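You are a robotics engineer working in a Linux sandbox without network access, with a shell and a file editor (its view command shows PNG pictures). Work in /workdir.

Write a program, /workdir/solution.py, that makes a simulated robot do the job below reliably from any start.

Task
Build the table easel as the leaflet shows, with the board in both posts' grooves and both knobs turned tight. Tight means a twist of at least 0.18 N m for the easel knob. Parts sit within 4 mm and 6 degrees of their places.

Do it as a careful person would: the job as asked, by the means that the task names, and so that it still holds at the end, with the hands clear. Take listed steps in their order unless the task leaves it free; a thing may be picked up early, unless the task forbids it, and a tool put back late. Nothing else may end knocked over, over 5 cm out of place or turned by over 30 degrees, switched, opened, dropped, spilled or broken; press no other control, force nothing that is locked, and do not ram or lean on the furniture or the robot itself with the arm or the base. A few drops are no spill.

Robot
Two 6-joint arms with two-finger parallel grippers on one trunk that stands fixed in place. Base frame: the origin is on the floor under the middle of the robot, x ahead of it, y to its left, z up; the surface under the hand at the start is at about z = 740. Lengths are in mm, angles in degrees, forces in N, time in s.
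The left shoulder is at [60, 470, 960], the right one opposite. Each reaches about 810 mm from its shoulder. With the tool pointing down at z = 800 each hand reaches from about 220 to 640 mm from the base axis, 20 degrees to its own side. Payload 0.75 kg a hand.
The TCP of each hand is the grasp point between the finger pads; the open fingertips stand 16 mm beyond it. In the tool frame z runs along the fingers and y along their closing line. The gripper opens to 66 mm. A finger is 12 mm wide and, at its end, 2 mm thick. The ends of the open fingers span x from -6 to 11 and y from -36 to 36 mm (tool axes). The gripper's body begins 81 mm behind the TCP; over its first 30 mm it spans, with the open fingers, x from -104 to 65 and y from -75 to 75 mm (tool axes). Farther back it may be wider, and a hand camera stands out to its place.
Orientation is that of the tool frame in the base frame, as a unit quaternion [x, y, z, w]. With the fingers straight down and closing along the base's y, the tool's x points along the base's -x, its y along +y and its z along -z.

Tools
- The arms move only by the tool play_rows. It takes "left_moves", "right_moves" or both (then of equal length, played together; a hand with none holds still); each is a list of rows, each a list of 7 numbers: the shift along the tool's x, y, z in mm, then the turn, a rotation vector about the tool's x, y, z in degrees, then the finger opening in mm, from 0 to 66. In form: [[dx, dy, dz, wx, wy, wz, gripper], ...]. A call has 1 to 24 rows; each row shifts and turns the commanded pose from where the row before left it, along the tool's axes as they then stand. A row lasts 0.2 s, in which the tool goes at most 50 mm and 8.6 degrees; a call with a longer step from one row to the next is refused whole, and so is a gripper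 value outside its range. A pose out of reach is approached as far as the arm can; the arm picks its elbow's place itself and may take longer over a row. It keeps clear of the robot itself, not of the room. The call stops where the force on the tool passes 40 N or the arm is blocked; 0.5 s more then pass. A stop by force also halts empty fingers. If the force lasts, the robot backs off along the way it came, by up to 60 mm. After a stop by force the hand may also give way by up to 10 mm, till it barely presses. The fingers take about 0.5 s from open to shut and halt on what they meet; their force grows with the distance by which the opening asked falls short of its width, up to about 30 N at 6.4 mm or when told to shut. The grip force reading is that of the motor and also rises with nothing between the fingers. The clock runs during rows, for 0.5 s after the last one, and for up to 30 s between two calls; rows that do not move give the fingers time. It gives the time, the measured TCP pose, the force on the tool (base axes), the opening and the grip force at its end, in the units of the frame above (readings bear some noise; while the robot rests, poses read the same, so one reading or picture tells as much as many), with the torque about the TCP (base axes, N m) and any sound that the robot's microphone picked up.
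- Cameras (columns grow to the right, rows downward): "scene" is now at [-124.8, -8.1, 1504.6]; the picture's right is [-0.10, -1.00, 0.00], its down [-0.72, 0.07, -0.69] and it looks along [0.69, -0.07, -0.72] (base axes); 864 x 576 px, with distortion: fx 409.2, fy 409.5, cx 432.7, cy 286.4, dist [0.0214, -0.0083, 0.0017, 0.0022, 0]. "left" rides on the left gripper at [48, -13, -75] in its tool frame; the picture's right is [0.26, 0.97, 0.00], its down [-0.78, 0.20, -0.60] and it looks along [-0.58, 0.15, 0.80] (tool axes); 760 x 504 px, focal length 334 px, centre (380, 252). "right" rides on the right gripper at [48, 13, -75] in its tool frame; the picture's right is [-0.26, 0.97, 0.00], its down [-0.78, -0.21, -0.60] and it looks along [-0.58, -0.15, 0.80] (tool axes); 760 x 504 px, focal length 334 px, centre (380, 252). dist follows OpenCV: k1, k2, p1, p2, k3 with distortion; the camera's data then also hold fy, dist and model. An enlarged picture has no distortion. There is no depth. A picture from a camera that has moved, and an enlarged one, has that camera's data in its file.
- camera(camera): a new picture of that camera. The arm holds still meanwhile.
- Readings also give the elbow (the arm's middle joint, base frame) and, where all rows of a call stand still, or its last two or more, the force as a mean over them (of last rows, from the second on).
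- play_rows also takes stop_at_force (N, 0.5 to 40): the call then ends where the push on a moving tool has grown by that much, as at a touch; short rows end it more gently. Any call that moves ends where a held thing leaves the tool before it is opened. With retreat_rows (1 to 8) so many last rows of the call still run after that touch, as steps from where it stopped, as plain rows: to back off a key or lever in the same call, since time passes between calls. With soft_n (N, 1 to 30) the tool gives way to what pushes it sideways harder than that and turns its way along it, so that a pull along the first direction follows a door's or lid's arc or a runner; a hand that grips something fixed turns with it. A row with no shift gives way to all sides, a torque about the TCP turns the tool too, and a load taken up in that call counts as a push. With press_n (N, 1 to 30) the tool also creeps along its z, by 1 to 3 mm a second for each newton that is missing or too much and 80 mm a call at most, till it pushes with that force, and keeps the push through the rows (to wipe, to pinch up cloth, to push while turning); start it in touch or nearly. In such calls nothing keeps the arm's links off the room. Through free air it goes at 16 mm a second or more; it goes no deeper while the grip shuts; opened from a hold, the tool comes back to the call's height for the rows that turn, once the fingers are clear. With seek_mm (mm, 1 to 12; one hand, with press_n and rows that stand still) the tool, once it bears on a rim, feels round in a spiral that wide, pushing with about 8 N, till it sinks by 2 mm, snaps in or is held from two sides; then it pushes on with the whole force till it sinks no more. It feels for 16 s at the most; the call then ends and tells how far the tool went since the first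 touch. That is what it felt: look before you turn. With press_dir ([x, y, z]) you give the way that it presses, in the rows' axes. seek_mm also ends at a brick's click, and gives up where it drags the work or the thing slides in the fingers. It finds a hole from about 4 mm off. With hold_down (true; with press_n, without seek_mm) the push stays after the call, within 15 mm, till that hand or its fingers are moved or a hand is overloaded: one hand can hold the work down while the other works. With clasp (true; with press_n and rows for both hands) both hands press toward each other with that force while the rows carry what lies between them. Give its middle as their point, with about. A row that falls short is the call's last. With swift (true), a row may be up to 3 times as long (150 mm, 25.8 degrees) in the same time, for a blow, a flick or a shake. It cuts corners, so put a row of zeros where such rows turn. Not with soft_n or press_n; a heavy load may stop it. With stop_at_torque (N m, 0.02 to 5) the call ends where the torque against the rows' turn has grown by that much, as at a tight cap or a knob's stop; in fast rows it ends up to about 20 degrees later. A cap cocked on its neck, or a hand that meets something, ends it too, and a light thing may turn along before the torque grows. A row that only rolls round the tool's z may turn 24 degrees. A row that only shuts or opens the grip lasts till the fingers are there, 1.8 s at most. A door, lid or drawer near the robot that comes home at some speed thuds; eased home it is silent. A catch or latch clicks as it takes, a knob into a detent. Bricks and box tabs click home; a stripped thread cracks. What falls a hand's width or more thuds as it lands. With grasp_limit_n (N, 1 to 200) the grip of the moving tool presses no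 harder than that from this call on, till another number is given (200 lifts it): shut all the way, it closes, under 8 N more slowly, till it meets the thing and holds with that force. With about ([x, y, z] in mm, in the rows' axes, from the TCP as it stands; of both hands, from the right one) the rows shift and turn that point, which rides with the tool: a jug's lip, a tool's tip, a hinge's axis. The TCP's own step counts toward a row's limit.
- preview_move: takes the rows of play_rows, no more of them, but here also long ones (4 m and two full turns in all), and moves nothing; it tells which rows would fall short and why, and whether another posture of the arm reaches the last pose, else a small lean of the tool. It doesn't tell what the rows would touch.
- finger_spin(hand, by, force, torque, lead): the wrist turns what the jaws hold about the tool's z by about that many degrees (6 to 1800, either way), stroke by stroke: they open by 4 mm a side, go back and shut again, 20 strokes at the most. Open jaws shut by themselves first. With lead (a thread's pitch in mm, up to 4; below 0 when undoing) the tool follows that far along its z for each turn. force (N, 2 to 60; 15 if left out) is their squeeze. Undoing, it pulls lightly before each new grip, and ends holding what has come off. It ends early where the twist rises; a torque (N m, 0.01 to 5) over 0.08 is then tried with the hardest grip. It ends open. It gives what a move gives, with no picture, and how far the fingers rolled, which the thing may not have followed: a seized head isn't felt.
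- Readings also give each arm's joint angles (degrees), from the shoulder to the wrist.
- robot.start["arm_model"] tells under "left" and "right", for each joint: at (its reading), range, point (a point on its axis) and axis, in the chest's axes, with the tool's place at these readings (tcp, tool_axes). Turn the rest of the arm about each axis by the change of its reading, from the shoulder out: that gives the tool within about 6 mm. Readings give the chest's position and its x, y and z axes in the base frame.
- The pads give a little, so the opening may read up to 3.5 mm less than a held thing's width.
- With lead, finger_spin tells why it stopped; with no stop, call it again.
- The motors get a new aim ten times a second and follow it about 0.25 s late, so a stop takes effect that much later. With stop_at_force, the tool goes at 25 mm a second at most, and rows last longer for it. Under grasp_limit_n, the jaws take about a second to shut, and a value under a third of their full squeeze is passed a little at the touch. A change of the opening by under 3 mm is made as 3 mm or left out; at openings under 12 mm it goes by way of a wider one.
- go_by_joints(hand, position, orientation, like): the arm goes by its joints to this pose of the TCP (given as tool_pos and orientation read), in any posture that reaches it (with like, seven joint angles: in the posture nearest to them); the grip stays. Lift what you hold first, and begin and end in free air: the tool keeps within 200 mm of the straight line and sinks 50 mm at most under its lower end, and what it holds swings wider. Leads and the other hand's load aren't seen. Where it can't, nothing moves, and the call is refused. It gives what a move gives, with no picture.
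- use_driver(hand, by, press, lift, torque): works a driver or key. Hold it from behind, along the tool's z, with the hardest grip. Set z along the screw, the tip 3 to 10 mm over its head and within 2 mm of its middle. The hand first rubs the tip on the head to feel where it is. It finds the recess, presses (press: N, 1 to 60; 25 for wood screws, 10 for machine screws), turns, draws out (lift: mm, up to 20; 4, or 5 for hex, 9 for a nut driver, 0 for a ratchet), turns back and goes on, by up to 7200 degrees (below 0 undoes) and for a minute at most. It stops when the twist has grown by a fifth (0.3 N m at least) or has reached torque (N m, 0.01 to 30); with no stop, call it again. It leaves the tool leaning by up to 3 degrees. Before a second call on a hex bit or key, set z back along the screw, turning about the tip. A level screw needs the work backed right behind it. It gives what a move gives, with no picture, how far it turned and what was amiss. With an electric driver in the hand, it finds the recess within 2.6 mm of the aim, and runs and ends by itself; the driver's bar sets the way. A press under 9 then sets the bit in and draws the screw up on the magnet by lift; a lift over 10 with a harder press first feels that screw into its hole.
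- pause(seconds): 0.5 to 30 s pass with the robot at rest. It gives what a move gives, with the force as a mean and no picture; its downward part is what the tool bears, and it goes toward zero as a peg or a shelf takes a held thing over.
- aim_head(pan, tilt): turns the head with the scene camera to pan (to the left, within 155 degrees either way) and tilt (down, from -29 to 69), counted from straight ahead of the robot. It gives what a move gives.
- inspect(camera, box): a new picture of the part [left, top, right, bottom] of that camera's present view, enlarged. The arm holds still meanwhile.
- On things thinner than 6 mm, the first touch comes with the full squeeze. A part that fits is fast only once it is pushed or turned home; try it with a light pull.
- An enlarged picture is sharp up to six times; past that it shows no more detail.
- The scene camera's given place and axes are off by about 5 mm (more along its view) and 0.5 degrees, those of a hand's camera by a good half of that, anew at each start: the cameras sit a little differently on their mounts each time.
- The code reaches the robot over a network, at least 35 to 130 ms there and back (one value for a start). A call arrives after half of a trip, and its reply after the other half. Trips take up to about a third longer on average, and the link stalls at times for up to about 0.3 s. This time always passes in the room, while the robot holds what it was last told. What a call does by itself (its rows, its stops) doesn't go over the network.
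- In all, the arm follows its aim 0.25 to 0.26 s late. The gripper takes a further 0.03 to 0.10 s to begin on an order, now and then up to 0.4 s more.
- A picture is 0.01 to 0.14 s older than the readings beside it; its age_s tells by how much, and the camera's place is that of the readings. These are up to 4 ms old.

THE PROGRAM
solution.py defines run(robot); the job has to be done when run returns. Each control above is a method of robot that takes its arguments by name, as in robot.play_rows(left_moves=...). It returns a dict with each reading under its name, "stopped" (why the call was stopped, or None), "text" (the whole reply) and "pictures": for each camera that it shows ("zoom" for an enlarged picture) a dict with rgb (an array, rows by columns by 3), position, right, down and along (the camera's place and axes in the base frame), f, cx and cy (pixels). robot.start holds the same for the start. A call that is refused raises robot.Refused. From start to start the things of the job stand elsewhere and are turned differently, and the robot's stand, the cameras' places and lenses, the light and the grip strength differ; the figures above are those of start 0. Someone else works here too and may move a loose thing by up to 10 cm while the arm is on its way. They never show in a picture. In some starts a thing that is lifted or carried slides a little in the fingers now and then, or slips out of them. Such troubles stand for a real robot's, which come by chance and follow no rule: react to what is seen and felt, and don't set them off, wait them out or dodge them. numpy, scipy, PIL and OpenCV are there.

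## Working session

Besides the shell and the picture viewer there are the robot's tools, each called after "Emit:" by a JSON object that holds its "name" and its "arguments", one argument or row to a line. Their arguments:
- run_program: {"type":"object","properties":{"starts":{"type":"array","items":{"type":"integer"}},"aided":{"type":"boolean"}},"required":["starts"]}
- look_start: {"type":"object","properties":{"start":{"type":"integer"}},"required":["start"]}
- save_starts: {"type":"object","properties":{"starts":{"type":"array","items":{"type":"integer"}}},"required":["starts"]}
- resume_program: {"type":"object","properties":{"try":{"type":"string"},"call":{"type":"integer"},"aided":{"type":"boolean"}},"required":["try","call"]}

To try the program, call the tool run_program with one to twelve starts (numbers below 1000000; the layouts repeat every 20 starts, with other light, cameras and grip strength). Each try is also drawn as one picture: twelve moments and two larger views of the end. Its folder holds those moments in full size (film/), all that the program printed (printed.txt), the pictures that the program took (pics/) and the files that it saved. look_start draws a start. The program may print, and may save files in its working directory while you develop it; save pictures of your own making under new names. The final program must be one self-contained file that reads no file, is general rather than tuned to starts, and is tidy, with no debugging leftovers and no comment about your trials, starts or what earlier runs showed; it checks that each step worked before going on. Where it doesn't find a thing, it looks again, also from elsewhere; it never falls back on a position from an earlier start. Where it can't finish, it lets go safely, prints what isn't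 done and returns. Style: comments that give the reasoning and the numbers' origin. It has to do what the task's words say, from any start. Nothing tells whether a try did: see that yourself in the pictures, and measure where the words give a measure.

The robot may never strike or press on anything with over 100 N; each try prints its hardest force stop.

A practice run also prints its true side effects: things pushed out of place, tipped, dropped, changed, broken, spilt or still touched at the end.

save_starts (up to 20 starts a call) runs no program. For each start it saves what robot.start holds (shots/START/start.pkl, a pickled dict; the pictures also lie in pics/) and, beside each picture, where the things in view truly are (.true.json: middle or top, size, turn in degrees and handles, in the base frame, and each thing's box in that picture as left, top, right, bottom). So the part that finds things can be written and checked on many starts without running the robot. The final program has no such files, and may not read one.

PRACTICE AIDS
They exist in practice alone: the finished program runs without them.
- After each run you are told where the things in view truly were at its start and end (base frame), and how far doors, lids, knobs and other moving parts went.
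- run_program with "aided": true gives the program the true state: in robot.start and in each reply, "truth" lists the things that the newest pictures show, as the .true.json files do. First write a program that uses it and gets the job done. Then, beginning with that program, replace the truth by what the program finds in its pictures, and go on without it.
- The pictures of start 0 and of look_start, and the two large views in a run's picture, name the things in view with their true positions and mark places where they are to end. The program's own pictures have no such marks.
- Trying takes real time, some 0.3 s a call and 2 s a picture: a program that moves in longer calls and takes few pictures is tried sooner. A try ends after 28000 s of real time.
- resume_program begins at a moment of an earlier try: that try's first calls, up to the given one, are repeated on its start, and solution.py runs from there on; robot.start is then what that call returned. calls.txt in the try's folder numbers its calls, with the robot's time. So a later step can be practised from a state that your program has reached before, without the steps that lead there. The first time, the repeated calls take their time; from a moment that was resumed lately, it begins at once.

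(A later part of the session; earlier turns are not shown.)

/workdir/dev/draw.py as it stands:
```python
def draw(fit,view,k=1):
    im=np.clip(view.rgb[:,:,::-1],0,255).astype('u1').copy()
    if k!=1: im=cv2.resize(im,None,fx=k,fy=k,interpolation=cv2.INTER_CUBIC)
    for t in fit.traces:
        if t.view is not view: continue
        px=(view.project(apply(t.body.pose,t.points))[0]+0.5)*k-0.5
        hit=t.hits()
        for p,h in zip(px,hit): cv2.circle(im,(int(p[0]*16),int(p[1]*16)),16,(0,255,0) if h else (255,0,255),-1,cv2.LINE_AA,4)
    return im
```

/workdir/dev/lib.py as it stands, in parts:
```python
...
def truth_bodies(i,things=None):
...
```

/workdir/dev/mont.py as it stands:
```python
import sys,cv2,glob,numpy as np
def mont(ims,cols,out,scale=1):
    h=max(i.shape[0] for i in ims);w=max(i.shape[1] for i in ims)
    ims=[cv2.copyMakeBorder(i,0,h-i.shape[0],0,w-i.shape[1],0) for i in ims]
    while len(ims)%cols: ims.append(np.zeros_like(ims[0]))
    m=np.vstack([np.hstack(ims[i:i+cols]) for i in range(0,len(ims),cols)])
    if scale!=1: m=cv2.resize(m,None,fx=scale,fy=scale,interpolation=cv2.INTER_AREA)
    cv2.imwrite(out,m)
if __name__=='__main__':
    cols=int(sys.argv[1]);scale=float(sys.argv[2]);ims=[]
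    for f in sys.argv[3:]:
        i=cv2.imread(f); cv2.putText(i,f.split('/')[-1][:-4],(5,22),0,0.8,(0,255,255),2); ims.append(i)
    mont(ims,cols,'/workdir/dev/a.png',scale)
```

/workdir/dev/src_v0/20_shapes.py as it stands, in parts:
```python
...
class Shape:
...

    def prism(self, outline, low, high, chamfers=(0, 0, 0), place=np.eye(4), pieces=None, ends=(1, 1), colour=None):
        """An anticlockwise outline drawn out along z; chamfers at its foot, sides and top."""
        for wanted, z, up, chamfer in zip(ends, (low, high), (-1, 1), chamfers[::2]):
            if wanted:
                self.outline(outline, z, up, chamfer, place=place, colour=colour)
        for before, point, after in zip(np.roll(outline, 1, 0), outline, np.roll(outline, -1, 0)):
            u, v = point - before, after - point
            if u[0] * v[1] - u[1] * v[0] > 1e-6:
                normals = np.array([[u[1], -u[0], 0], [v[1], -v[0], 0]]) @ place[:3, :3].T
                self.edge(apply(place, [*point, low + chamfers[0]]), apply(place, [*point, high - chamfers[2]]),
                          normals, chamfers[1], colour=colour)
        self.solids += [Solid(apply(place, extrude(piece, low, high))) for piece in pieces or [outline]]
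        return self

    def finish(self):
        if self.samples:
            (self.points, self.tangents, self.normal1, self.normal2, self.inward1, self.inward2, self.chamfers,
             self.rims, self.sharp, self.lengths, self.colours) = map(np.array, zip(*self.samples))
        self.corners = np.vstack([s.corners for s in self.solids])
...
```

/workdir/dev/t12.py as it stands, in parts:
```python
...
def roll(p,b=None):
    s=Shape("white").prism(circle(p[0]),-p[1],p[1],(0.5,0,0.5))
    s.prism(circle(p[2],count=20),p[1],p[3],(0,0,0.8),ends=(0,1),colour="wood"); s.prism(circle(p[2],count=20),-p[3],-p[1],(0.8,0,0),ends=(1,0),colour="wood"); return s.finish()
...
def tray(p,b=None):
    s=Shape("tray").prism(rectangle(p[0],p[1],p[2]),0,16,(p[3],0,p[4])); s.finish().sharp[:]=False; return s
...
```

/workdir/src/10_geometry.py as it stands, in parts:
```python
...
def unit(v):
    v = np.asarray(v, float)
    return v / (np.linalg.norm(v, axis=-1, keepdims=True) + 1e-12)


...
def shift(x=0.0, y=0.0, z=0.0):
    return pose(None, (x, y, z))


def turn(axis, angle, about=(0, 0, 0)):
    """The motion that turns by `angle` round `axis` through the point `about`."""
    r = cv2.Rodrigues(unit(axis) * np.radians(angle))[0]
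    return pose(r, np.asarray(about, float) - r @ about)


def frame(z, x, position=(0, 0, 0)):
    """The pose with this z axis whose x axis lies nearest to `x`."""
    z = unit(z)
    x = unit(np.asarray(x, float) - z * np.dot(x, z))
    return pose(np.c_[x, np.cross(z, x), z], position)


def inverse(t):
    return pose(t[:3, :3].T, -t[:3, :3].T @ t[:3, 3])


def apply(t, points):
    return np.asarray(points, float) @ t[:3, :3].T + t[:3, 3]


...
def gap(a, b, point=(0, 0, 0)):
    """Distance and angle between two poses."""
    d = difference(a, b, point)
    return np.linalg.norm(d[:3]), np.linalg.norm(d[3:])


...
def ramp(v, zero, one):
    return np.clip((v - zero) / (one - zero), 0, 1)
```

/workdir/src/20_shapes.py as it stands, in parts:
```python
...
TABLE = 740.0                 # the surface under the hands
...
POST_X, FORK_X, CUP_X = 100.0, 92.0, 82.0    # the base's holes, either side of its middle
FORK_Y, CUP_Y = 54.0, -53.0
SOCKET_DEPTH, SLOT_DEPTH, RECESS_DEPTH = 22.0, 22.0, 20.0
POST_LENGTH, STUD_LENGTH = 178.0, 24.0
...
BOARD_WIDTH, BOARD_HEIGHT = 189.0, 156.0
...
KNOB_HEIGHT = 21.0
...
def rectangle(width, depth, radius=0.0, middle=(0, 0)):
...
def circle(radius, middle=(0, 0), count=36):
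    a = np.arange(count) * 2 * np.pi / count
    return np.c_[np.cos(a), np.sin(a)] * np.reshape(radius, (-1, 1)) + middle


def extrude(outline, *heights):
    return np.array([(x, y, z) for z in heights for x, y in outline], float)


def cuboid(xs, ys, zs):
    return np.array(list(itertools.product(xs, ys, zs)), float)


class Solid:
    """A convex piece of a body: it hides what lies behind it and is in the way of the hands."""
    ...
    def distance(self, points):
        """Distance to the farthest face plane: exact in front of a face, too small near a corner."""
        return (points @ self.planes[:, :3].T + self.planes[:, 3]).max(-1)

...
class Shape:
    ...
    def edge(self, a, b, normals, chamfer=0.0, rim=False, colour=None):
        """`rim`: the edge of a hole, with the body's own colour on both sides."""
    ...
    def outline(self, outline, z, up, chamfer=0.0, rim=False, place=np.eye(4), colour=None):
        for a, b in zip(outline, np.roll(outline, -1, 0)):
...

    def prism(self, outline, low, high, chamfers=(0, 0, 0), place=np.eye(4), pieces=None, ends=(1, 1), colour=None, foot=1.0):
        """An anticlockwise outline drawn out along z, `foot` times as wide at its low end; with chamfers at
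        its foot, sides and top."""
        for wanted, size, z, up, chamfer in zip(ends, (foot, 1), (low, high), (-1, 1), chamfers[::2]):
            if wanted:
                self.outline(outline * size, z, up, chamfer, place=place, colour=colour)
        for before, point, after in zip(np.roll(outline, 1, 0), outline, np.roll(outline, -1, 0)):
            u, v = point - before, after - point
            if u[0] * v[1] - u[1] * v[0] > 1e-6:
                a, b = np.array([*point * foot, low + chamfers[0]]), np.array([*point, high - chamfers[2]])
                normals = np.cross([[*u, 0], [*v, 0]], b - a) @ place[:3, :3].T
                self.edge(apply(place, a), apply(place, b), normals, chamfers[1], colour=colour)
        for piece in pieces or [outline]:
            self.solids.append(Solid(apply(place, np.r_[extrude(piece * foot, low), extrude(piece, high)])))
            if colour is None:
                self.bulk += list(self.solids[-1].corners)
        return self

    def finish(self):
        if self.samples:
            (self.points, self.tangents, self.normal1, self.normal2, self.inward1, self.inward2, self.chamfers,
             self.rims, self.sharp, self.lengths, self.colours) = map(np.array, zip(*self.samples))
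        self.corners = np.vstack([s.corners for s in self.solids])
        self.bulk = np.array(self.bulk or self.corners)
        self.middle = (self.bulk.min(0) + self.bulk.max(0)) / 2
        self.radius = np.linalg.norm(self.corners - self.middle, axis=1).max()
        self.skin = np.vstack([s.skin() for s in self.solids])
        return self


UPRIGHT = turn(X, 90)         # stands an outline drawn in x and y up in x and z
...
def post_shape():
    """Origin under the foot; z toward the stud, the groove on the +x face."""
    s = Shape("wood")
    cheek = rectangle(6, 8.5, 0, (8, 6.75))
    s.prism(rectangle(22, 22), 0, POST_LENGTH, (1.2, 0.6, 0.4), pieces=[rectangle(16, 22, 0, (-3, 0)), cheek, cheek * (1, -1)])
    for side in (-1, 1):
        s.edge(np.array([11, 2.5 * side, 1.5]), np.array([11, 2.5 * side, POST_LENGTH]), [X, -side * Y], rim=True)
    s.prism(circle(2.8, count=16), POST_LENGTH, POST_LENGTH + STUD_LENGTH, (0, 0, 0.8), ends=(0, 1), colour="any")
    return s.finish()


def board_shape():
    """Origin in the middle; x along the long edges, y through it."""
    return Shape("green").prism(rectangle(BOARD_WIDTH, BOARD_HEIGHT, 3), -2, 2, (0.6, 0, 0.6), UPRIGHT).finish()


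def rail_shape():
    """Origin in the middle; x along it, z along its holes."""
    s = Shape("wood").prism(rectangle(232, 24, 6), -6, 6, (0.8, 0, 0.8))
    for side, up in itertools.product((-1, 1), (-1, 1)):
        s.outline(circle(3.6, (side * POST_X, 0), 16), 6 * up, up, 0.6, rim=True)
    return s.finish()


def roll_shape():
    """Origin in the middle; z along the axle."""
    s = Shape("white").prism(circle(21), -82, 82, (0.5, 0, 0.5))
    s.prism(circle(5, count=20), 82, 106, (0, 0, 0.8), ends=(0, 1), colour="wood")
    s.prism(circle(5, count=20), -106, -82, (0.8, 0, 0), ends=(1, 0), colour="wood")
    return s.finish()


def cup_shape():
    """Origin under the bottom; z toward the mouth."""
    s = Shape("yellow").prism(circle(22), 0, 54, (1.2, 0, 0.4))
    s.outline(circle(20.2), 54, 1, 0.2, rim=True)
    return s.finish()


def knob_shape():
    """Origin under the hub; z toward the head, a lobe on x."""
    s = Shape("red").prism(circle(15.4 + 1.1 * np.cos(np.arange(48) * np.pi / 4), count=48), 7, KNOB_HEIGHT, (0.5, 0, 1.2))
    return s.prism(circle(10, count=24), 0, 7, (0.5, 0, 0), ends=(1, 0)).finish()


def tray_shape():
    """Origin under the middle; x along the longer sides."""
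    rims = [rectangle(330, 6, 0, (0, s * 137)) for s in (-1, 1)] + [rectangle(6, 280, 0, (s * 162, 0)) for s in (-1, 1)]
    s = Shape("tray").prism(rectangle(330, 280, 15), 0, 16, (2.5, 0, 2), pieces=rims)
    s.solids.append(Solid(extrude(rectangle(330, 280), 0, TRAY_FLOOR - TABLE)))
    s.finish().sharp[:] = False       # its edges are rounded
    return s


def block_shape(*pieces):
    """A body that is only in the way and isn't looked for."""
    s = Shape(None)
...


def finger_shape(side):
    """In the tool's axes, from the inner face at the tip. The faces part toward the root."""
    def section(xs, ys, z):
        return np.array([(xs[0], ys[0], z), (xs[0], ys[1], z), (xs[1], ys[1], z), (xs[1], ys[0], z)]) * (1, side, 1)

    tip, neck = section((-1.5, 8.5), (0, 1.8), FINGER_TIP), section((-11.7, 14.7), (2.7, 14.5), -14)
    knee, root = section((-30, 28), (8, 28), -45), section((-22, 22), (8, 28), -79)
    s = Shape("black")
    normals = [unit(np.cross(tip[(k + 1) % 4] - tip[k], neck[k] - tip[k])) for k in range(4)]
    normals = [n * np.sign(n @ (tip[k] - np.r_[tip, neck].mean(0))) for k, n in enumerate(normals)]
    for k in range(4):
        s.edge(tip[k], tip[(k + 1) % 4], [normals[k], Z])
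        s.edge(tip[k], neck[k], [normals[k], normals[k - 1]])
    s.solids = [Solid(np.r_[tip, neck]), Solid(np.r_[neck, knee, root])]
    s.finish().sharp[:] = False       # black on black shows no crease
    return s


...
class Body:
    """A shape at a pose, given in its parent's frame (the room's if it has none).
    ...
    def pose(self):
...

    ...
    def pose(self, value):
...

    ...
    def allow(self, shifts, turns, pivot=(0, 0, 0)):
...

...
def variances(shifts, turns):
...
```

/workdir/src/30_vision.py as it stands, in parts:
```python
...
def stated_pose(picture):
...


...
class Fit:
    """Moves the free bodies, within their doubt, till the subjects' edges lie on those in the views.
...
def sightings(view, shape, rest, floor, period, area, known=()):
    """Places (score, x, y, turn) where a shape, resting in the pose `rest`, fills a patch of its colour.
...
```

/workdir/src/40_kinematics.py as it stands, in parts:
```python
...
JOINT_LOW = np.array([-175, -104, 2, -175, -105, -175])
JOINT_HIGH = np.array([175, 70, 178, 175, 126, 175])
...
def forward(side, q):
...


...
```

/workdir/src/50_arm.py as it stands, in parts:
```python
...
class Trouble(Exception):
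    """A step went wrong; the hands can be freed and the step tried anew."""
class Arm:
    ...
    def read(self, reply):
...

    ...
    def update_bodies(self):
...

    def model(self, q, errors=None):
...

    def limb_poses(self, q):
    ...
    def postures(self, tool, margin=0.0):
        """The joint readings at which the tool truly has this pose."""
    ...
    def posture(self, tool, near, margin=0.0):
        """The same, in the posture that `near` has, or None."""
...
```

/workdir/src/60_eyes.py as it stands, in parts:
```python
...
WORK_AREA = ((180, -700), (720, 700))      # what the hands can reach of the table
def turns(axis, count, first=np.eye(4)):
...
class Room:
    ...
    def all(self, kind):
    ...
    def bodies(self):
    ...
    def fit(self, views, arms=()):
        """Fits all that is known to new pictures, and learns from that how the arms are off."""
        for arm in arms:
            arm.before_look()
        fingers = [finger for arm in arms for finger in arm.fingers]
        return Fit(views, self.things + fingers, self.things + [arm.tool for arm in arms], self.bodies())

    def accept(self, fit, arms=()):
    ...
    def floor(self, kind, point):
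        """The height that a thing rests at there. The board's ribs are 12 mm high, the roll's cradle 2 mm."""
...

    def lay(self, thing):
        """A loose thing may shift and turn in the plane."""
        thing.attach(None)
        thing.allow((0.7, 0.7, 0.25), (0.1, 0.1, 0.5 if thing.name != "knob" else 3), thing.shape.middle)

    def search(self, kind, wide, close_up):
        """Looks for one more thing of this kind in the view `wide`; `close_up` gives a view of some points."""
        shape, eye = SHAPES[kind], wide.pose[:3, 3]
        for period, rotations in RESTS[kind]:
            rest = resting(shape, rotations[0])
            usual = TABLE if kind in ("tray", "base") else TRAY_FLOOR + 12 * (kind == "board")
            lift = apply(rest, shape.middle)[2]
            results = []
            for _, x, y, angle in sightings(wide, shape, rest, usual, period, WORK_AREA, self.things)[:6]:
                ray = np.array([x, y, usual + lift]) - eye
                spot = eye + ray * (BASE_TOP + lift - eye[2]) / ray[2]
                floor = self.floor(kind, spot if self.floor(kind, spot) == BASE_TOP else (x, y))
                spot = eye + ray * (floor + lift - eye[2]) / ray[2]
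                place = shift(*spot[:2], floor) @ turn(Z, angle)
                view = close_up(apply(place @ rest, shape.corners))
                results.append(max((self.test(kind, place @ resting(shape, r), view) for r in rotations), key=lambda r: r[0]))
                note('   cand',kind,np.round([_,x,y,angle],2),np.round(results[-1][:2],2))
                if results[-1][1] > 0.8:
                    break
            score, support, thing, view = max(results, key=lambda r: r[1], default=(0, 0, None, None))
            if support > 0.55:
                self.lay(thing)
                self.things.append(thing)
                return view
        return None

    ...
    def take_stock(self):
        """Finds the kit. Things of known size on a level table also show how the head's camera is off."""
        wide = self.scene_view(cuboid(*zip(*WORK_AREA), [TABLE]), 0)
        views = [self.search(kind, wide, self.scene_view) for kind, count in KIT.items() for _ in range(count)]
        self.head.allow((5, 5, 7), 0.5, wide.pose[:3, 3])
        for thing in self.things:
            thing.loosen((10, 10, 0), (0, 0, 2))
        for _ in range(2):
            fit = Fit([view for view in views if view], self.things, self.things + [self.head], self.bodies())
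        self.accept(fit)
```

View /workdir/dev/a.png

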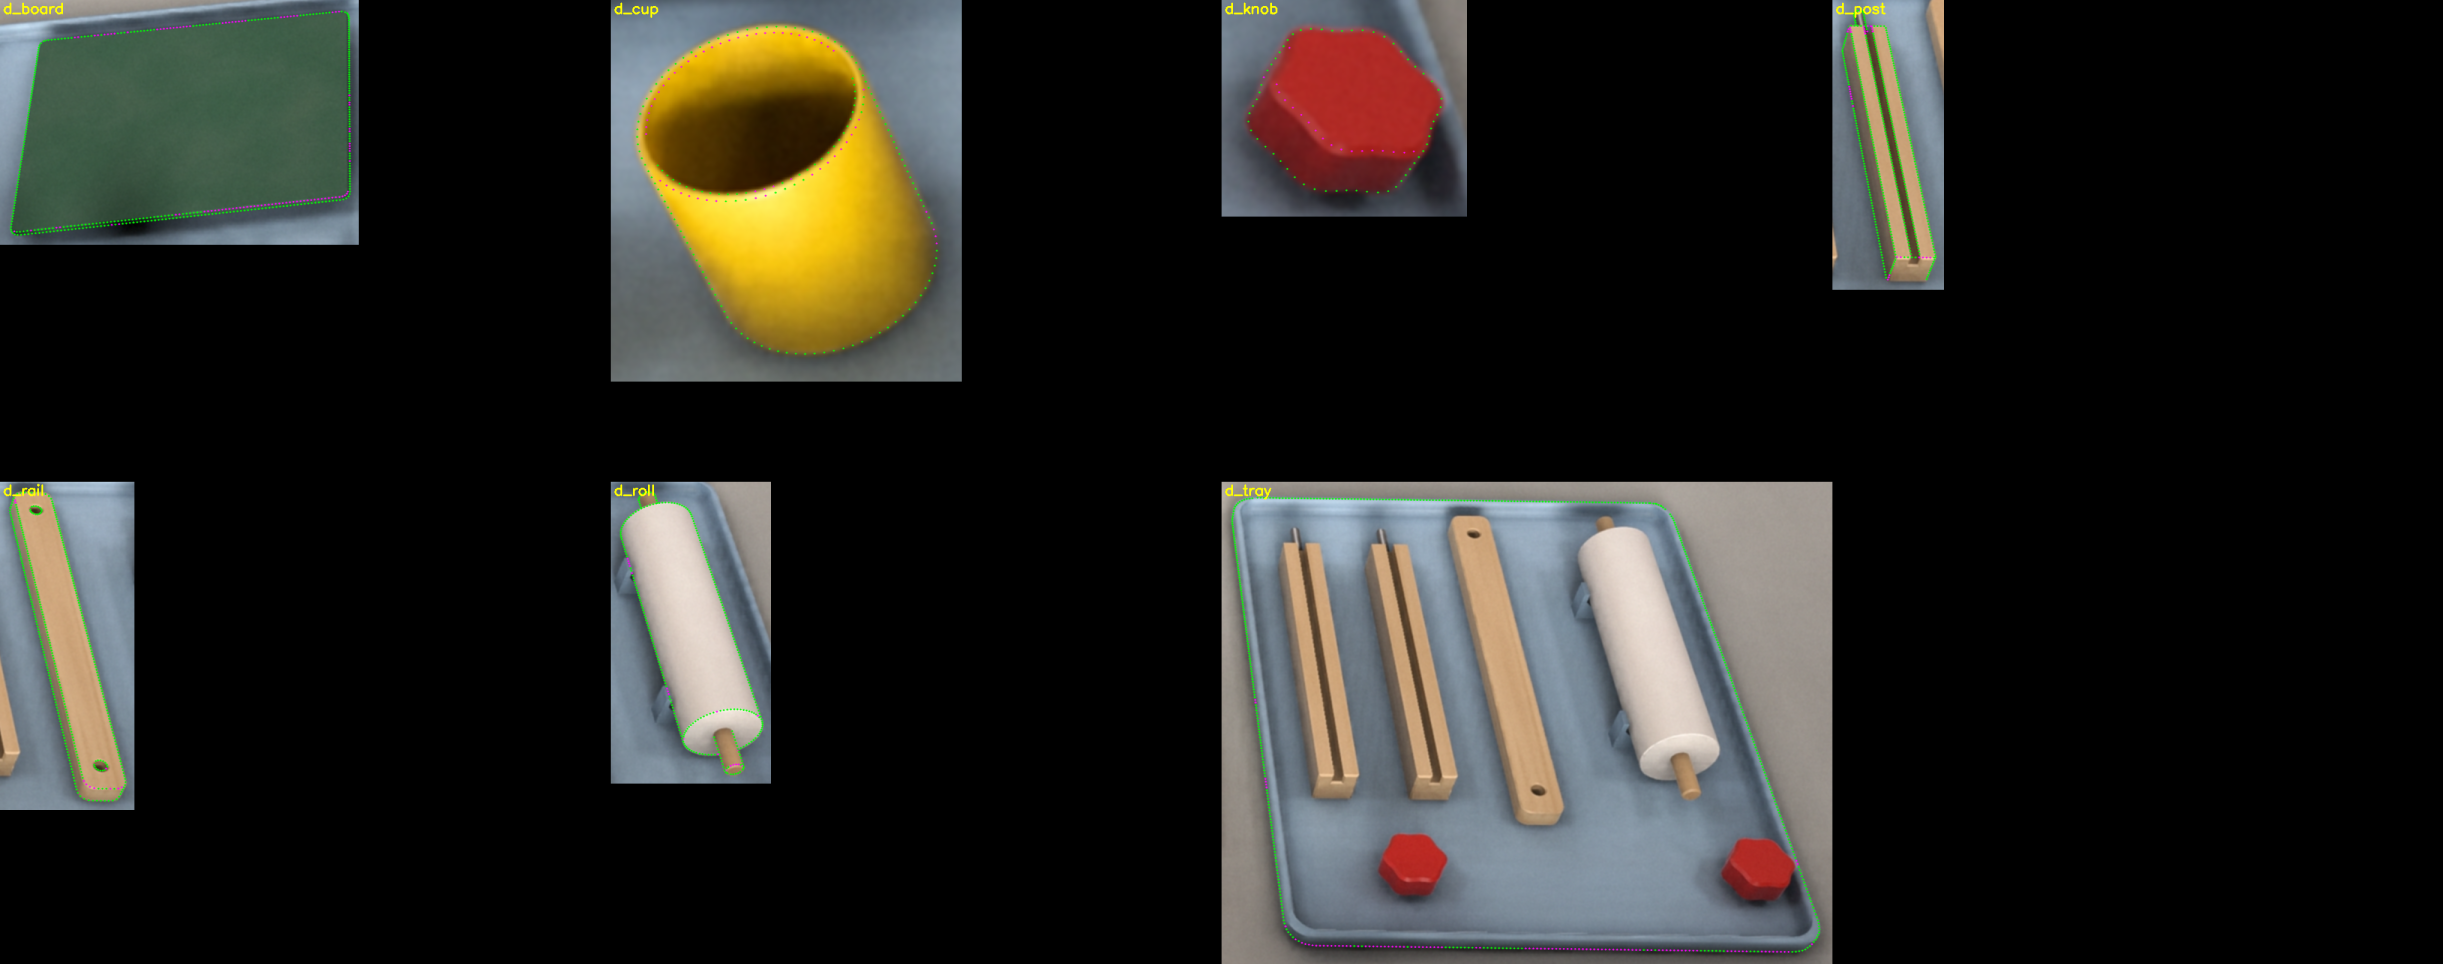

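```bash
cd /workdir
python3 - <<'E'
s=open('src/20_shapes.py').read()
a=s.index('    def prism('); b=s.index('    def finish(')
s=s[:a]+'''    def prism(self, outline, low, high, chamfers=(0, 0, 0), place=np.eye(4), pieces=None, ends=(1, 1), colour=None):
        """An anticlockwise outline drawn out along z; chamfers at its foot, sides and top."""
        for wanted, z, up, chamfer in zip(ends, (low, high), (-1, 1), chamfers[::2]):
            if wanted:
                self.outline(outline, z, up, chamfer, place=place, colour=colour)
        for before, point, after in zip(np.roll(outline, 1, 0), outline, np.roll(outline, -1, 0)):
            u, v = point - before, after - point
            if u[0] * v[1] - u[1] * v[0] > 1e-6:
                normals = np.array([[u[1], -u[0], 0], [v[1], -v[0], 0]]) @ place[:3, :3].T
                self.edge(apply(place, [*point, low + chamfers[0]]), apply(place, [*point, high - chamfers[2]]),
                          normals, chamfers[1], colour=colour)
        for piece in pieces or [outline]:
            self.solids.append(Solid(apply(place, extrude(piece, low, high))))
            if colour is None:
                self.bulk += list(self.solids[-1].corners)
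        return self

'''+s[b:]
s=s.replace("def finish(self):\n","def finish(self, creases=True):\n        \"\"\"`creases`: whether an edge shows where both its faces are in view.\"\"\"\n")
s=s.replace("self.colours) = map(np.array, zip(*self.samples))\n","self.colours) = map(np.array, zip(*self.samples))\n            self.sharp &= creases\n")
s=s.replace('''    s.finish().sharp[:] = False       # black on black shows no crease
    return s''','''    return s.finish(creases=False)''')
s=s.replace('''    s.finish().sharp[:] = False       # its edges are rounded
    return s''','''    return s.finish(creases=False)''')
s=s.replace("prism(rectangle(330, 280, 15), 0, 16, (2.5, 0, 2), pieces=rims)","prism(rectangle(330, 280, 14), 0, 16, (3.5, 0, 6), pieces=rims)")
s=s.replace('''prism(circle(22), 0, 54, (1.2, 0, 0.4))
    s.outline(circle(20.2), 54, 1, 0.2, rim=True)
    return s.finish()''','''prism(circle(21.8), 0, 54, (1.6, 0, 0.4))
    s.outline(circle(19.8), 54, 1, 0.2, rim=True)
    return s.finish(creases=False)''')
s=s.replace('''circle(15.4 + 1.1 * np.cos(np.arange(48) * np.pi / 4), count=48), 7, KNOB_HEIGHT, (0.5, 0, 1.2))''','''circle(15.65 + 0.92 * np.cos(np.arange(48) * np.pi / 4), count=48), 7, KNOB_HEIGHT, (0.5, 0, 0.8))''')
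s=s.replace("-82, 82,","-80, 80,").replace("82, 106,","80, 105.6,").replace("-106, -82,","-105.6, -80,").replace("circle(21), -80","circle(20.9), -80")
s=s.replace("prism(rectangle(BOARD_WIDTH, BOARD_HEIGHT, 3), -2, 2, (0.6, 0, 0.6), UPRIGHT).finish()","prism(rectangle(BOARD_WIDTH, BOARD_HEIGHT, 4), -2, 2, (0.9, 0, 0.9), UPRIGHT).finish(creases=False)")
s=s.replace("circle(3.6, (side * POST_X, 0), 16)","circle(3.45, (side * POST_X, 0), 16)").replace("rectangle(232, 24, 6)","rectangle(232, 24, 6.5)")
s=s.replace("(1.2, 0.6, 0.4), pieces","(1.0, 0.35, 0.2), pieces").replace("circle(2.8, count=16), POST_LENGTH, POST_LENGTH + STUD_LENGTH, (0, 0, 0.8)","circle(2.9, count=16), POST_LENGTH, POST_LENGTH + STUD_LENGTH, (0, 0, 1.2)")
open('src/20_shapes.py','w').write(s)

s=open('src/60_eyes.py').read()
s=s.replace("for _, x, y, angle in sightings(wide, shape, rest, usual, period, WORK_AREA, self.things)[:6]:","for _, x, y, angle in sightings(wide, shape, rest, usual, period, self.area(), self.things)[:6]:")
s=s.replace('''    def lay(self, thing):''','''    def area(self):
        """The trays stand a little in from the table's near edge; its wooden front lies nearer than they."""
        if len(self.all("tray")) < 2:
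            return WORK_AREA
        return (self.near_edge() - 12, WORK_AREA[0][1]), WORK_AREA[1]

    def near_edge(self):
        return min(apply(tray.pose, tray.shape.corners)[:, 0].min() for tray in self.all("tray"))

    def parts(self):
        return [thing for thing in self.things if thing.name != "tray"]

    def lay(self, thing):''')
s=s.replace("return Fit(views, self.things + fingers, self.things + [arm.tool for arm in arms], self.bodies())","return Fit(views, self.parts() + fingers, self.parts() + [arm.tool for arm in arms], self.bodies())")
s=s.replace("if support > 0.55:","if support > (0.35 if kind == 'tray' else 0.5):")
s=s[:s.index("        self.head.allow((5")]+'''        self.head.allow((5, 5, 7), 0.5, wide.pose[:3, 3])
        for things, free in ((self.parts(), [self.head]), (self.all("tray"), [])):
            for thing in things:
                thing.doubt = variances((8, 8, 0), (0, 0, 3))
            fit = Fit([view for view in views if view], things, things + free, self.bodies())
            self.accept(fit)
'''
s=s.replace("if results[-1][1] > 0.8:","if results[-1][1] > 0.7:")
open('src/60_eyes.py','w').write(s)
E
cat > src/70_plan.py <<'E'

# ---------------------------------------------------------------------------
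# Planning: room to move, ways between postures, and the choice of hand and grasp.
# ---------------------------------------------------------------------------

PINCH = np.array([3.5, 0, 10])     # the middle of the pads' ends, in the tool's axes: that is where they bear
TABLE_BODY = Body("table", block_shape(cuboid((150, 900), (-900, 900), (TABLE - 60, TABLE))))


def clearance(movers, obstacles, enough=30.0):
    """The least distance between two lists of (shape, pose), or `enough` if that is less."""
    least = enough
    for shape, where in movers:
        centre = apply(where, shape.middle)
        for other, there in obstacles:
            if np.linalg.norm(centre - apply(there, other.middle)) > shape.radius + other.radius + least:
                continue
            relative = inverse(there) @ where
            for a, b, t in ((shape, other, relative), (other, shape, inverse(relative))):
                points, near = apply(t, a.skin), apply(t, a.middle)
                for solid in b.solids:
                    if solid.distance(near) < a.radius + least:
                        least = min(least, solid.distance(points).min())
    return least


def placed(bodies):
    return [(body.shape, body.pose) for body in bodies]


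def hand_at(arm, tool, opening):
    return [(arm.tool.shape, tool)] + [(f.shape, tool @ shift(0, s * opening / 2)) for f, s in zip(arm.fingers, (-1, 1))]


def limbs_at(arm, q):
    return [(limb.shape, where) for limb, where in zip(arm.limbs, arm.limb_poses(q))]


def strain(q):
    """What speaks against a posture: a straight elbow or wrist, where small moves take large turns,
    and joints near their stops."""
    to_stop = np.minimum(q - JOINT_LOW, JOINT_HIGH - q).min()
    return 12 * ramp(q[2], 50, 20) ** 2 + 14 * ramp(abs(q[4]), 28, 6) ** 2 + 6 * ramp(to_stop, 20, 3) + abs(q[3]) / 45


def pinches(kind):
    """Where a part may be gripped: (point, closing axis, width, what speaks against it), in its own axes."""
    if kind == "fork":
        return ([((0, 0, z), X, 34, abs(z - 46) / 5) for z in (38, 46, 54)]
                + [((0, 0, z), Y, 12, 1 + abs(z - 42) / 5) for z in (34, 42)])
    if kind == "post":      # near the middle its weight twists it least; the top is for a hand from above
        return [((0, 0, z), axis, 22, (z - 95) / 25 + against)
                for z in (100, 115, 130, 145, 160) for axis, against in ((Y, 0), (X, 1))]
    if kind == "rail":
        return [((x, 0, 0), axis, width, abs(x) / 6) for x in (-15, 0, 15) for axis, width in ((Y, 24), (Z, 12))]
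    if kind == "roll":
        return [((0, 0, z), t[:3, 0], 42, abs(z) / 4) for z in (-12, 0, 12) for t in turns(Z, 24)[:12]]
    if kind == "cup":
        return [((0, 0, z), t[:3, 0], 44, abs(z - 38) / 8) for z in (38, 44) for t in turns(Z, 16)[:8]]
    if kind == "knob":      # the pads lie on two lobes each
        return [((0, 0, 13), t[:3, 1], 30, 0) for t in turns(Z, 6)[:3]]


class Grasp:
    """The tool's pose in a part's frame, with the fingers closing along `axis` on `point`."""

    def __init__(self, point, axis, approach, width, cost=0.0):
        self.local = frame(approach, np.cross(axis, approach), point) @ shift(*-PINCH)
        self.width, self.cost = width, cost
        self.opening = min(width + 14, 66)


def grasps(kind, where):
    """The grasps with the fingers closing about level, and not from below, on a part at this pose."""
    found = []
    down = -where[2, :3]
    for point, axis, width, cost in pinches(kind):
        if abs(axis @ down) < 0.14:
            steepest = unit(down - axis * (axis @ down))
            for tilt, side in itertools.product(range(-90, 91, 10), (-1, 1)):
                approach = turn(axis, tilt)[:3, :3] @ steepest
                for deeper in (0, -3):
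                    found.append(Grasp(point + deeper * approach, side * axis, approach, width, cost - deeper / 2 + abs(tilt) / 40))
    return found


class Goal:
    """A place for a part: its pose in `parent`, the turns of the part that leave it the same, how far it
    slides in from above, and its `tips`, the points that go in first."""

    def __init__(self, parent, local, depth, tips, alike=(np.eye(4),)):
        self.parent, self.local, self.depth, self.alike = parent, local, depth, alike
        self.tips = np.array(tips, float)

    def poses(self):
        return [self.parent.pose @ self.local @ same for same in self.alike]


class Planner:
    STANDOFF = 40.0     # from here the fingers go straight in
    HOVER = 14.0        # a part is first held this far over the rim that it is to enter

    def __init__(self, room):
        self.room = room

    def obstacles(self, arm, without=()):
        """Beyond the trays stands the leaflet, 265 mm high; a wall there keeps the hands off it."""
        far = max(apply(tray.pose, tray.shape.corners)[:, 0].max() for tray in self.room.all("tray"))
        wall = (WALL_SHAPE, shift(far + 15))
        others = [body for other in self.room.arms if other is not arm for body in other.bodies]
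        return [wall] + placed(body for body in self.room.things + others + [TABLE_BODY] if body not in without)

    def way(self, arm, goal):
        """Postures through which the arm gets to `goal` by its joints. Where it can't go straight, it is
        raised at the shoulder or folded at the elbow on the way; failing that, detours are drawn by lot."""
        obstacles = self.obstacles(arm, [arm.held])

        def room_at(q):
            tool = arm.model(q)
            load = [(arm.held.shape, tool @ arm.held.local)] if arm.held else []
            return clearance(hand_at(arm, tool, arm.opening) + limbs_at(arm, q) + load, obstacles)

        ends = [(arm.tool.pose, room_at(arm.q)), (arm.model(goal), room_at(goal))]

        def free(a, b):
            count = int(np.abs(b - a) @ (10, 10, 8, 5, 6, 3) / 22) + 2     # mm that the hand goes for a degree
            for share in sorted(np.arange(1, count + 1) / count, key=lambda s: abs(s - 0.5)):
                q = a + (b - a) * share
                needed = min([25] + [room - 1.5 + 0.2 * gap(arm.model(q), tool)[0] for tool, room in ends])
                if np.any(q < JOINT_LOW) or np.any(q > JOINT_HIGH) or room_at(q) < needed:
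                    return False
            return True

        lifts = [size * np.array(way) for size in (7, 14, 24, 36) for way in ((0, -1, 0, 0, 1, 0), (0, -1.3, 0.8, 0, 0.5, 0))]
        lot = np.random.default_rng(0)
        detours = [[]] + [vias for lift in lifts for vias in ([arm.q + lift], [goal + lift], [arm.q + lift, goal + lift])]
        detours += [[arm.q + a, (arm.q + goal) / 2 + lifts[-1] + lot.normal(0, (15, 10, 15, 30, 25, 30)), goal + b]
                    for a, b in lot.choice(lifts, (60, 2))]
        for vias in detours:
            path = [arm.q, *vias, goal]
            if all(free(a, b) for a, b in zip(path, path[1:])):
                return path[1:]
        raise Trouble(f"no free way for the {arm.hand} arm")

    def reach(self, arm, tool, rise):
        """The least strained posture at `tool` from which the hand can also back off and rise."""
        best = (np.inf, None)
        for q in arm.postures(tool, 4):
            others = [arm.posture(t, q, 4) for t in (tool @ shift(0, 0, -self.STANDOFF), shift(0, 0, rise) @ tool)]
            if all(other is not None and np.abs(other - q).max() < 45 for other in others):
                best = min(best, (max(strain(each) for each in (q, *others)), q), key=lambda b: b[0])
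        return best

    def room_for(self, arm, q, tool, opening, rise, obstacles):
        """Clearance of the hand at `tool`, backed off and raised. The fingertips may come near the floor."""
        hand = hand_at(arm, tool, opening)
        least = min(clearance(hand[:1] + limbs_at(arm, q), obstacles) - 4, clearance(hand[1:], obstacles) + 2)
        for t in (tool @ shift(0, 0, -self.STANDOFF / 2), tool @ shift(0, 0, -self.STANDOFF), shift(0, 0, rise) @ tool):
            if least > 0:
                least = min(least, clearance(hand_at(arm, t, opening), obstacles))
        return least

    def unseen(self, arm, tool, points):
        """The share of these points that lie outside the picture of the hand's camera."""
        x, y, z = apply(inverse(tool @ arm.camera.local), points).T
        return np.mean((np.abs(x) > 1.05 * z) | (np.abs(y) > 0.7 * z))

    def transfer(self, part, start, rise, goal, arms=None, options=None):
        """The best (cost, arm, grasp, posture at the start, pose at the goal, posture there), or None."""
        plans = []
        ends = goal.poses()
        for arm in arms or self.room.arms:
            for grasp in options or grasps(part.name, start):
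                cost, q = self.reach(arm, start @ grasp.local, rise)
                for end in ends if q is not None else ():
                    tool = end @ grasp.local
                    if tool[2, 2] < 0.1:
                        more, there = self.reach(arm, tool, goal.depth + self.HOVER)
                        if there is not None:
                            more += 4 * self.unseen(arm, tool, apply(goal.parent.pose @ goal.local, goal.tips))
                            plans.append((grasp.cost + cost + more, arm, grasp, q, end, there))
        best, known = None, {}
        for cost, arm, grasp, q, end, there in sorted(plans, key=lambda plan: plan[0]):
            if best and cost >= best[0]:
                break
            obstacles = self.obstacles(arm, [part])
            if (arm, grasp) not in known:
                own = clearance(hand_at(arm, grasp.local, grasp.opening), [(part.shape, np.eye(4))])
                known[arm, grasp] = own > 2.5 and self.room_for(arm, q, start @ grasp.local, grasp.opening, rise, obstacles)
            least = known[arm, grasp]
            if least > 3:
                least = min(least, self.room_for(arm, there, end @ grasp.local, grasp.opening, goal.depth + self.HOVER, obstacles))
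            cost += 3 * ramp(least, 8, 3)
            if least > 3 and (best is None or cost < best[0]):
                best = (cost, arm, grasp, q, end, there)
        return best
E
python3 - <<'E'
s=open('/workdir/src/70_plan.py').read()
s=s.replace("\n\n\ndef clearance","\nWALL_SHAPE = block_shape(cuboid((0, 300), (-700, 700), (TABLE, TABLE + 290)))\n\n\ndef clearance",1)
open('/workdir/src/70_plan.py','w').write(s)
E
cat > dev/t13.py <<'E'
exec(open('/workdir/dev/lib.py').read())
import time
note=lambda *a:None
class R: pass
def mock(i):
    r=R(); r.start=pickle.load(open(f'/workdir/shots/{i}/start.pkl','rb')); room=Room(r)
    for a in room.arms:
        a.camera.local=inverse(forward(a.side,a.q))@stated_pose(r.start['pictures'][a.hand]); a.q=a.postures(frame(-Z,-X,(250,520*a.side,1050)))[0]; a.update_bodies()
    room.things=truth_bodies(i); return room
def goals(base):
    G={}
    for s in(-1,1):
        G['fork',s]=Goal(base,shift(s*FORK_X,FORK_Y,-SLOT_DEPTH)@turn(Z,90),SLOT_DEPTH,[(0,0,0)],turns(Z,2))
        G['post',s]=Goal(base,shift(s*POST_X,0,-SOCKET_DEPTH)@turn(Z,90+90*s),SOCKET_DEPTH,[(0,0,0)])
        G['cup',s]=Goal(base,shift(s*CUP_X,CUP_Y,-RECESS_DEPTH),RECESS_DEPTH,[(0,0,0)],turns(Z,16))
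        G['knob',s]=Goal(base,shift(s*POST_X,0,168),12,[(0,0,0)],turns(Z,12))
    G['roll',0]=Goal(base,shift(0,FORK_Y,33)@turn(Y,90),14,[(0,0,-92),(0,0,92)],[a@b for a in turns(Z,2) for b in turns(X,2)])
    G['rail',0]=Goal(base,shift(0,0,162),24,[(100,0,-6),(-100,0,-6)],turns(Z,2))
    G['board',0]=Goal(base,shift(0,0,78),156,[(94,0,-78),(-94,0,-78)],turns(Z,2))
    return G
if __name__=='__main__':
  for i in map(int,sys.argv[1:]):
    room=mock(i); P=Planner(room); base=room.all('base')[0]
    L,Rr=sorted(room.all('tray'),key=lambda t:-t.pose[1,3]); hi=apply(L.pose,L.shape.corners)[:,1].min()-130; lo=apply(Rr.pose,Rr.shape.corners)[:,1].max()+130
    base.local=shift(room.near_edge()+90,np.clip(0,lo,hi),770)@turn(Z,-90); G=goals(base); print(i,base.pose[:2,3]); used=[]
    for key in [('fork',1),('fork',-1),('roll',0),('post',-1),('post',1),('board',0),('rail',0),('knob',1),('knob',-1),('cup',1),('cup',-1)]:
        t=time.time(); parts=[p for p in room.all(key[0]) if p not in used]
        plans=[(P.transfer(p,p.pose,30,G[key]),p) for p in parts] if key[0]!='board' else []; plans=sorted([x for x in plans if x[0]],key=lambda x:x[0][0])
        if plans:
            (c,a,g,q,end,q2),p=plans[0]; print('  ',key,'%.1fs cost %.1f'%(time.time()-t,c),a.hand,'pinch',apply(g.local,PINCH).round(),'z',(p.pose@g.local)[:3,2],q.round(),'->',(end@g.local)[:3,2],q2.round())
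        else: p=parts[0]; print('  ',key,'%.1fs none'%(time.time()-t))
        used.append(p); p.local=G[key].poses()[0]
E
(python3 dev/t13.py 0 > dev/o1.txt 2>&1 & python3 dev/t13.py 12 > dev/o2.txt 2>&1; wait); cat dev/o1.txt dev/o2.txt
```

```text
0 [354.43 -53.85]
   ('fork', 1) 1.1s none
   ('fork', -1) 1.0s cost 12.5 left pinch [ 0. -3. 55.] z [-0.34  0.05 -0.94] [-43.  48.  76. -12.  73. -29.] -> [-0.   -0.94 -0.34] [-34.  45. 102.  72. -55. -34.]
   ('roll', 0) 0.3s cost 2.0 right pinch [0. 0. 0.] z [ 0. -0. -1.] [ -5.  29. 108.  -0.  43.  -6.] -> [-0. -0. -1.] [ 50.  47.  64.   0.  69. 140.]
   ('post', -1) 1.2s cost 6.9 right pinch [  0.   0. 100.] z [-0.17 -0.   -0.98] [13. 37. 95.  2. 58. 11.] -> [-0.    0.98 -0.17] [ 46.  45. 100. -55. -56.  29.]
   ('post', 1) 0.2s none
   ('board', 0) 0.0s none
   ('rail', 0) 0.4s cost 5.3 right pinch [0. 0. 3.] z [ 0.  0. -1.] [  6.  31. 107.   0.  42.   5.] -> [ 0.  0. -1.] [ 54.  32.  65.   0.  83. 144.]
   ('knob', 1) 3.2s cost 0.0 right pinch [ 0.  0. 13.] z [ 0.  0. -1.] [ 26.  16. 136.   0.  28.  -5.] -> [ 0.  0. -1.] [ 47.  16.  88.   0.  76. 137.]
   ('knob', -1) 1.0s cost 1.4 right pinch [ 0.  0. 13.] z [-0.29 -0.18 -0.94] [ 14.  23. 126.  -7.  50. -11.] -> [ 0.    0.34 -0.94] [ 56.  38.  55.  12.  71. 144.]
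   ('cup', 1) 9.2s cost 2.4 left pinch [ 0.  0. 38.] z [-0.57  0.3  -0.77] [-33.  46.  83.  -4.  91.  -4.] -> [ 0.45 -0.45 -0.77] [-74.  51.  70.  40.  29. 120.]
   ('cup', -1) 14.3s cost 1.1 left pinch [ 0.  0. 38.] z [-0.3   0.16 -0.94] [-25.  28. 109.   1.  63.   2.] -> [ 0.34 -0.   -0.94] [-69.  38.  89.  25.  49.  95.]
12 [415.  10.]
   ('fork', 1) 1.1s none
   ('fork', -1) 0.5s cost 6.8 left pinch [ 0. -3. 47.] z [-0.34 -0.01 -0.94] [-22.  44.  83.  -8.  71. -19.] -> [-0.   -0.94 -0.34] [-22.  49.  95.  84. -61. -39.]
   ('roll', 0) 0.3s cost 6.7 right pinch [0. 0. 0.] z [ 0.34 -0.   -0.94] [  18.   30.  109.  -16.   23. -148.] -> [-0.    0.34 -0.94] [ 45.  57.  47.  16.  62. 129.]
   ('post', -1) 1.1s cost 11.0 right pinch [  0.   0. 160.] z [ 0. -0. -1.] [  27.   61.   46.   -0.   73. -153.] -> [-0.  1. -0.] [  46.   54.   74.  -57.  -55. -139.]
   ('post', 1) 0.2s none
   ('board', 0) 0.0s none
   ('rail', 0) 0.4s cost 7.6 right pinch [-1.  0.  3.] z [ 0.34  0.   -0.94] [  28.   37.  100.  -20.   27. -136.] -> [ 0.    0.34 -0.94] [ 49.  40.  54.  14.  71. 136.]
   ('knob', 1) 2.8s cost 0.0 right pinch [ 0.  0. 13.] z [ 0.  0. -1.] [ 42.  32. 105.   0.  43. 132.] -> [ 0.  0. -1.] [  47.   34.   58.    0.   87. -133.]
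   ('knob', -1) 0.7s cost 3.9 right pinch [ 0.  0. 13.] z [ 0.64 -0.09 -0.77] [ 50.  24. 141.  76. -34. -23.] -> [ 0.32  0.56 -0.77] [58. 43. 51.  2. 45. -3.]
   ('cup', 1) 12.2s cost 1.9 left pinch [ 0.  0. 38.] z [-0.5  -0.03 -0.87] [ 3. 38. 94. -1. 79. -1.] -> [ 0.46 -0.19 -0.87] [-68.  51.  65.  30.  46. 117.]
   ('cup', -1) 14.5s cost 1.1 left pinch [ 0.  0. 38.] z [-0.32  0.11 -0.94] [-11.  32. 100.   3.  67.   6.] -> [ 0.34 -0.   -0.94] [-59.  33.  98.  26.  42. 103.]
```

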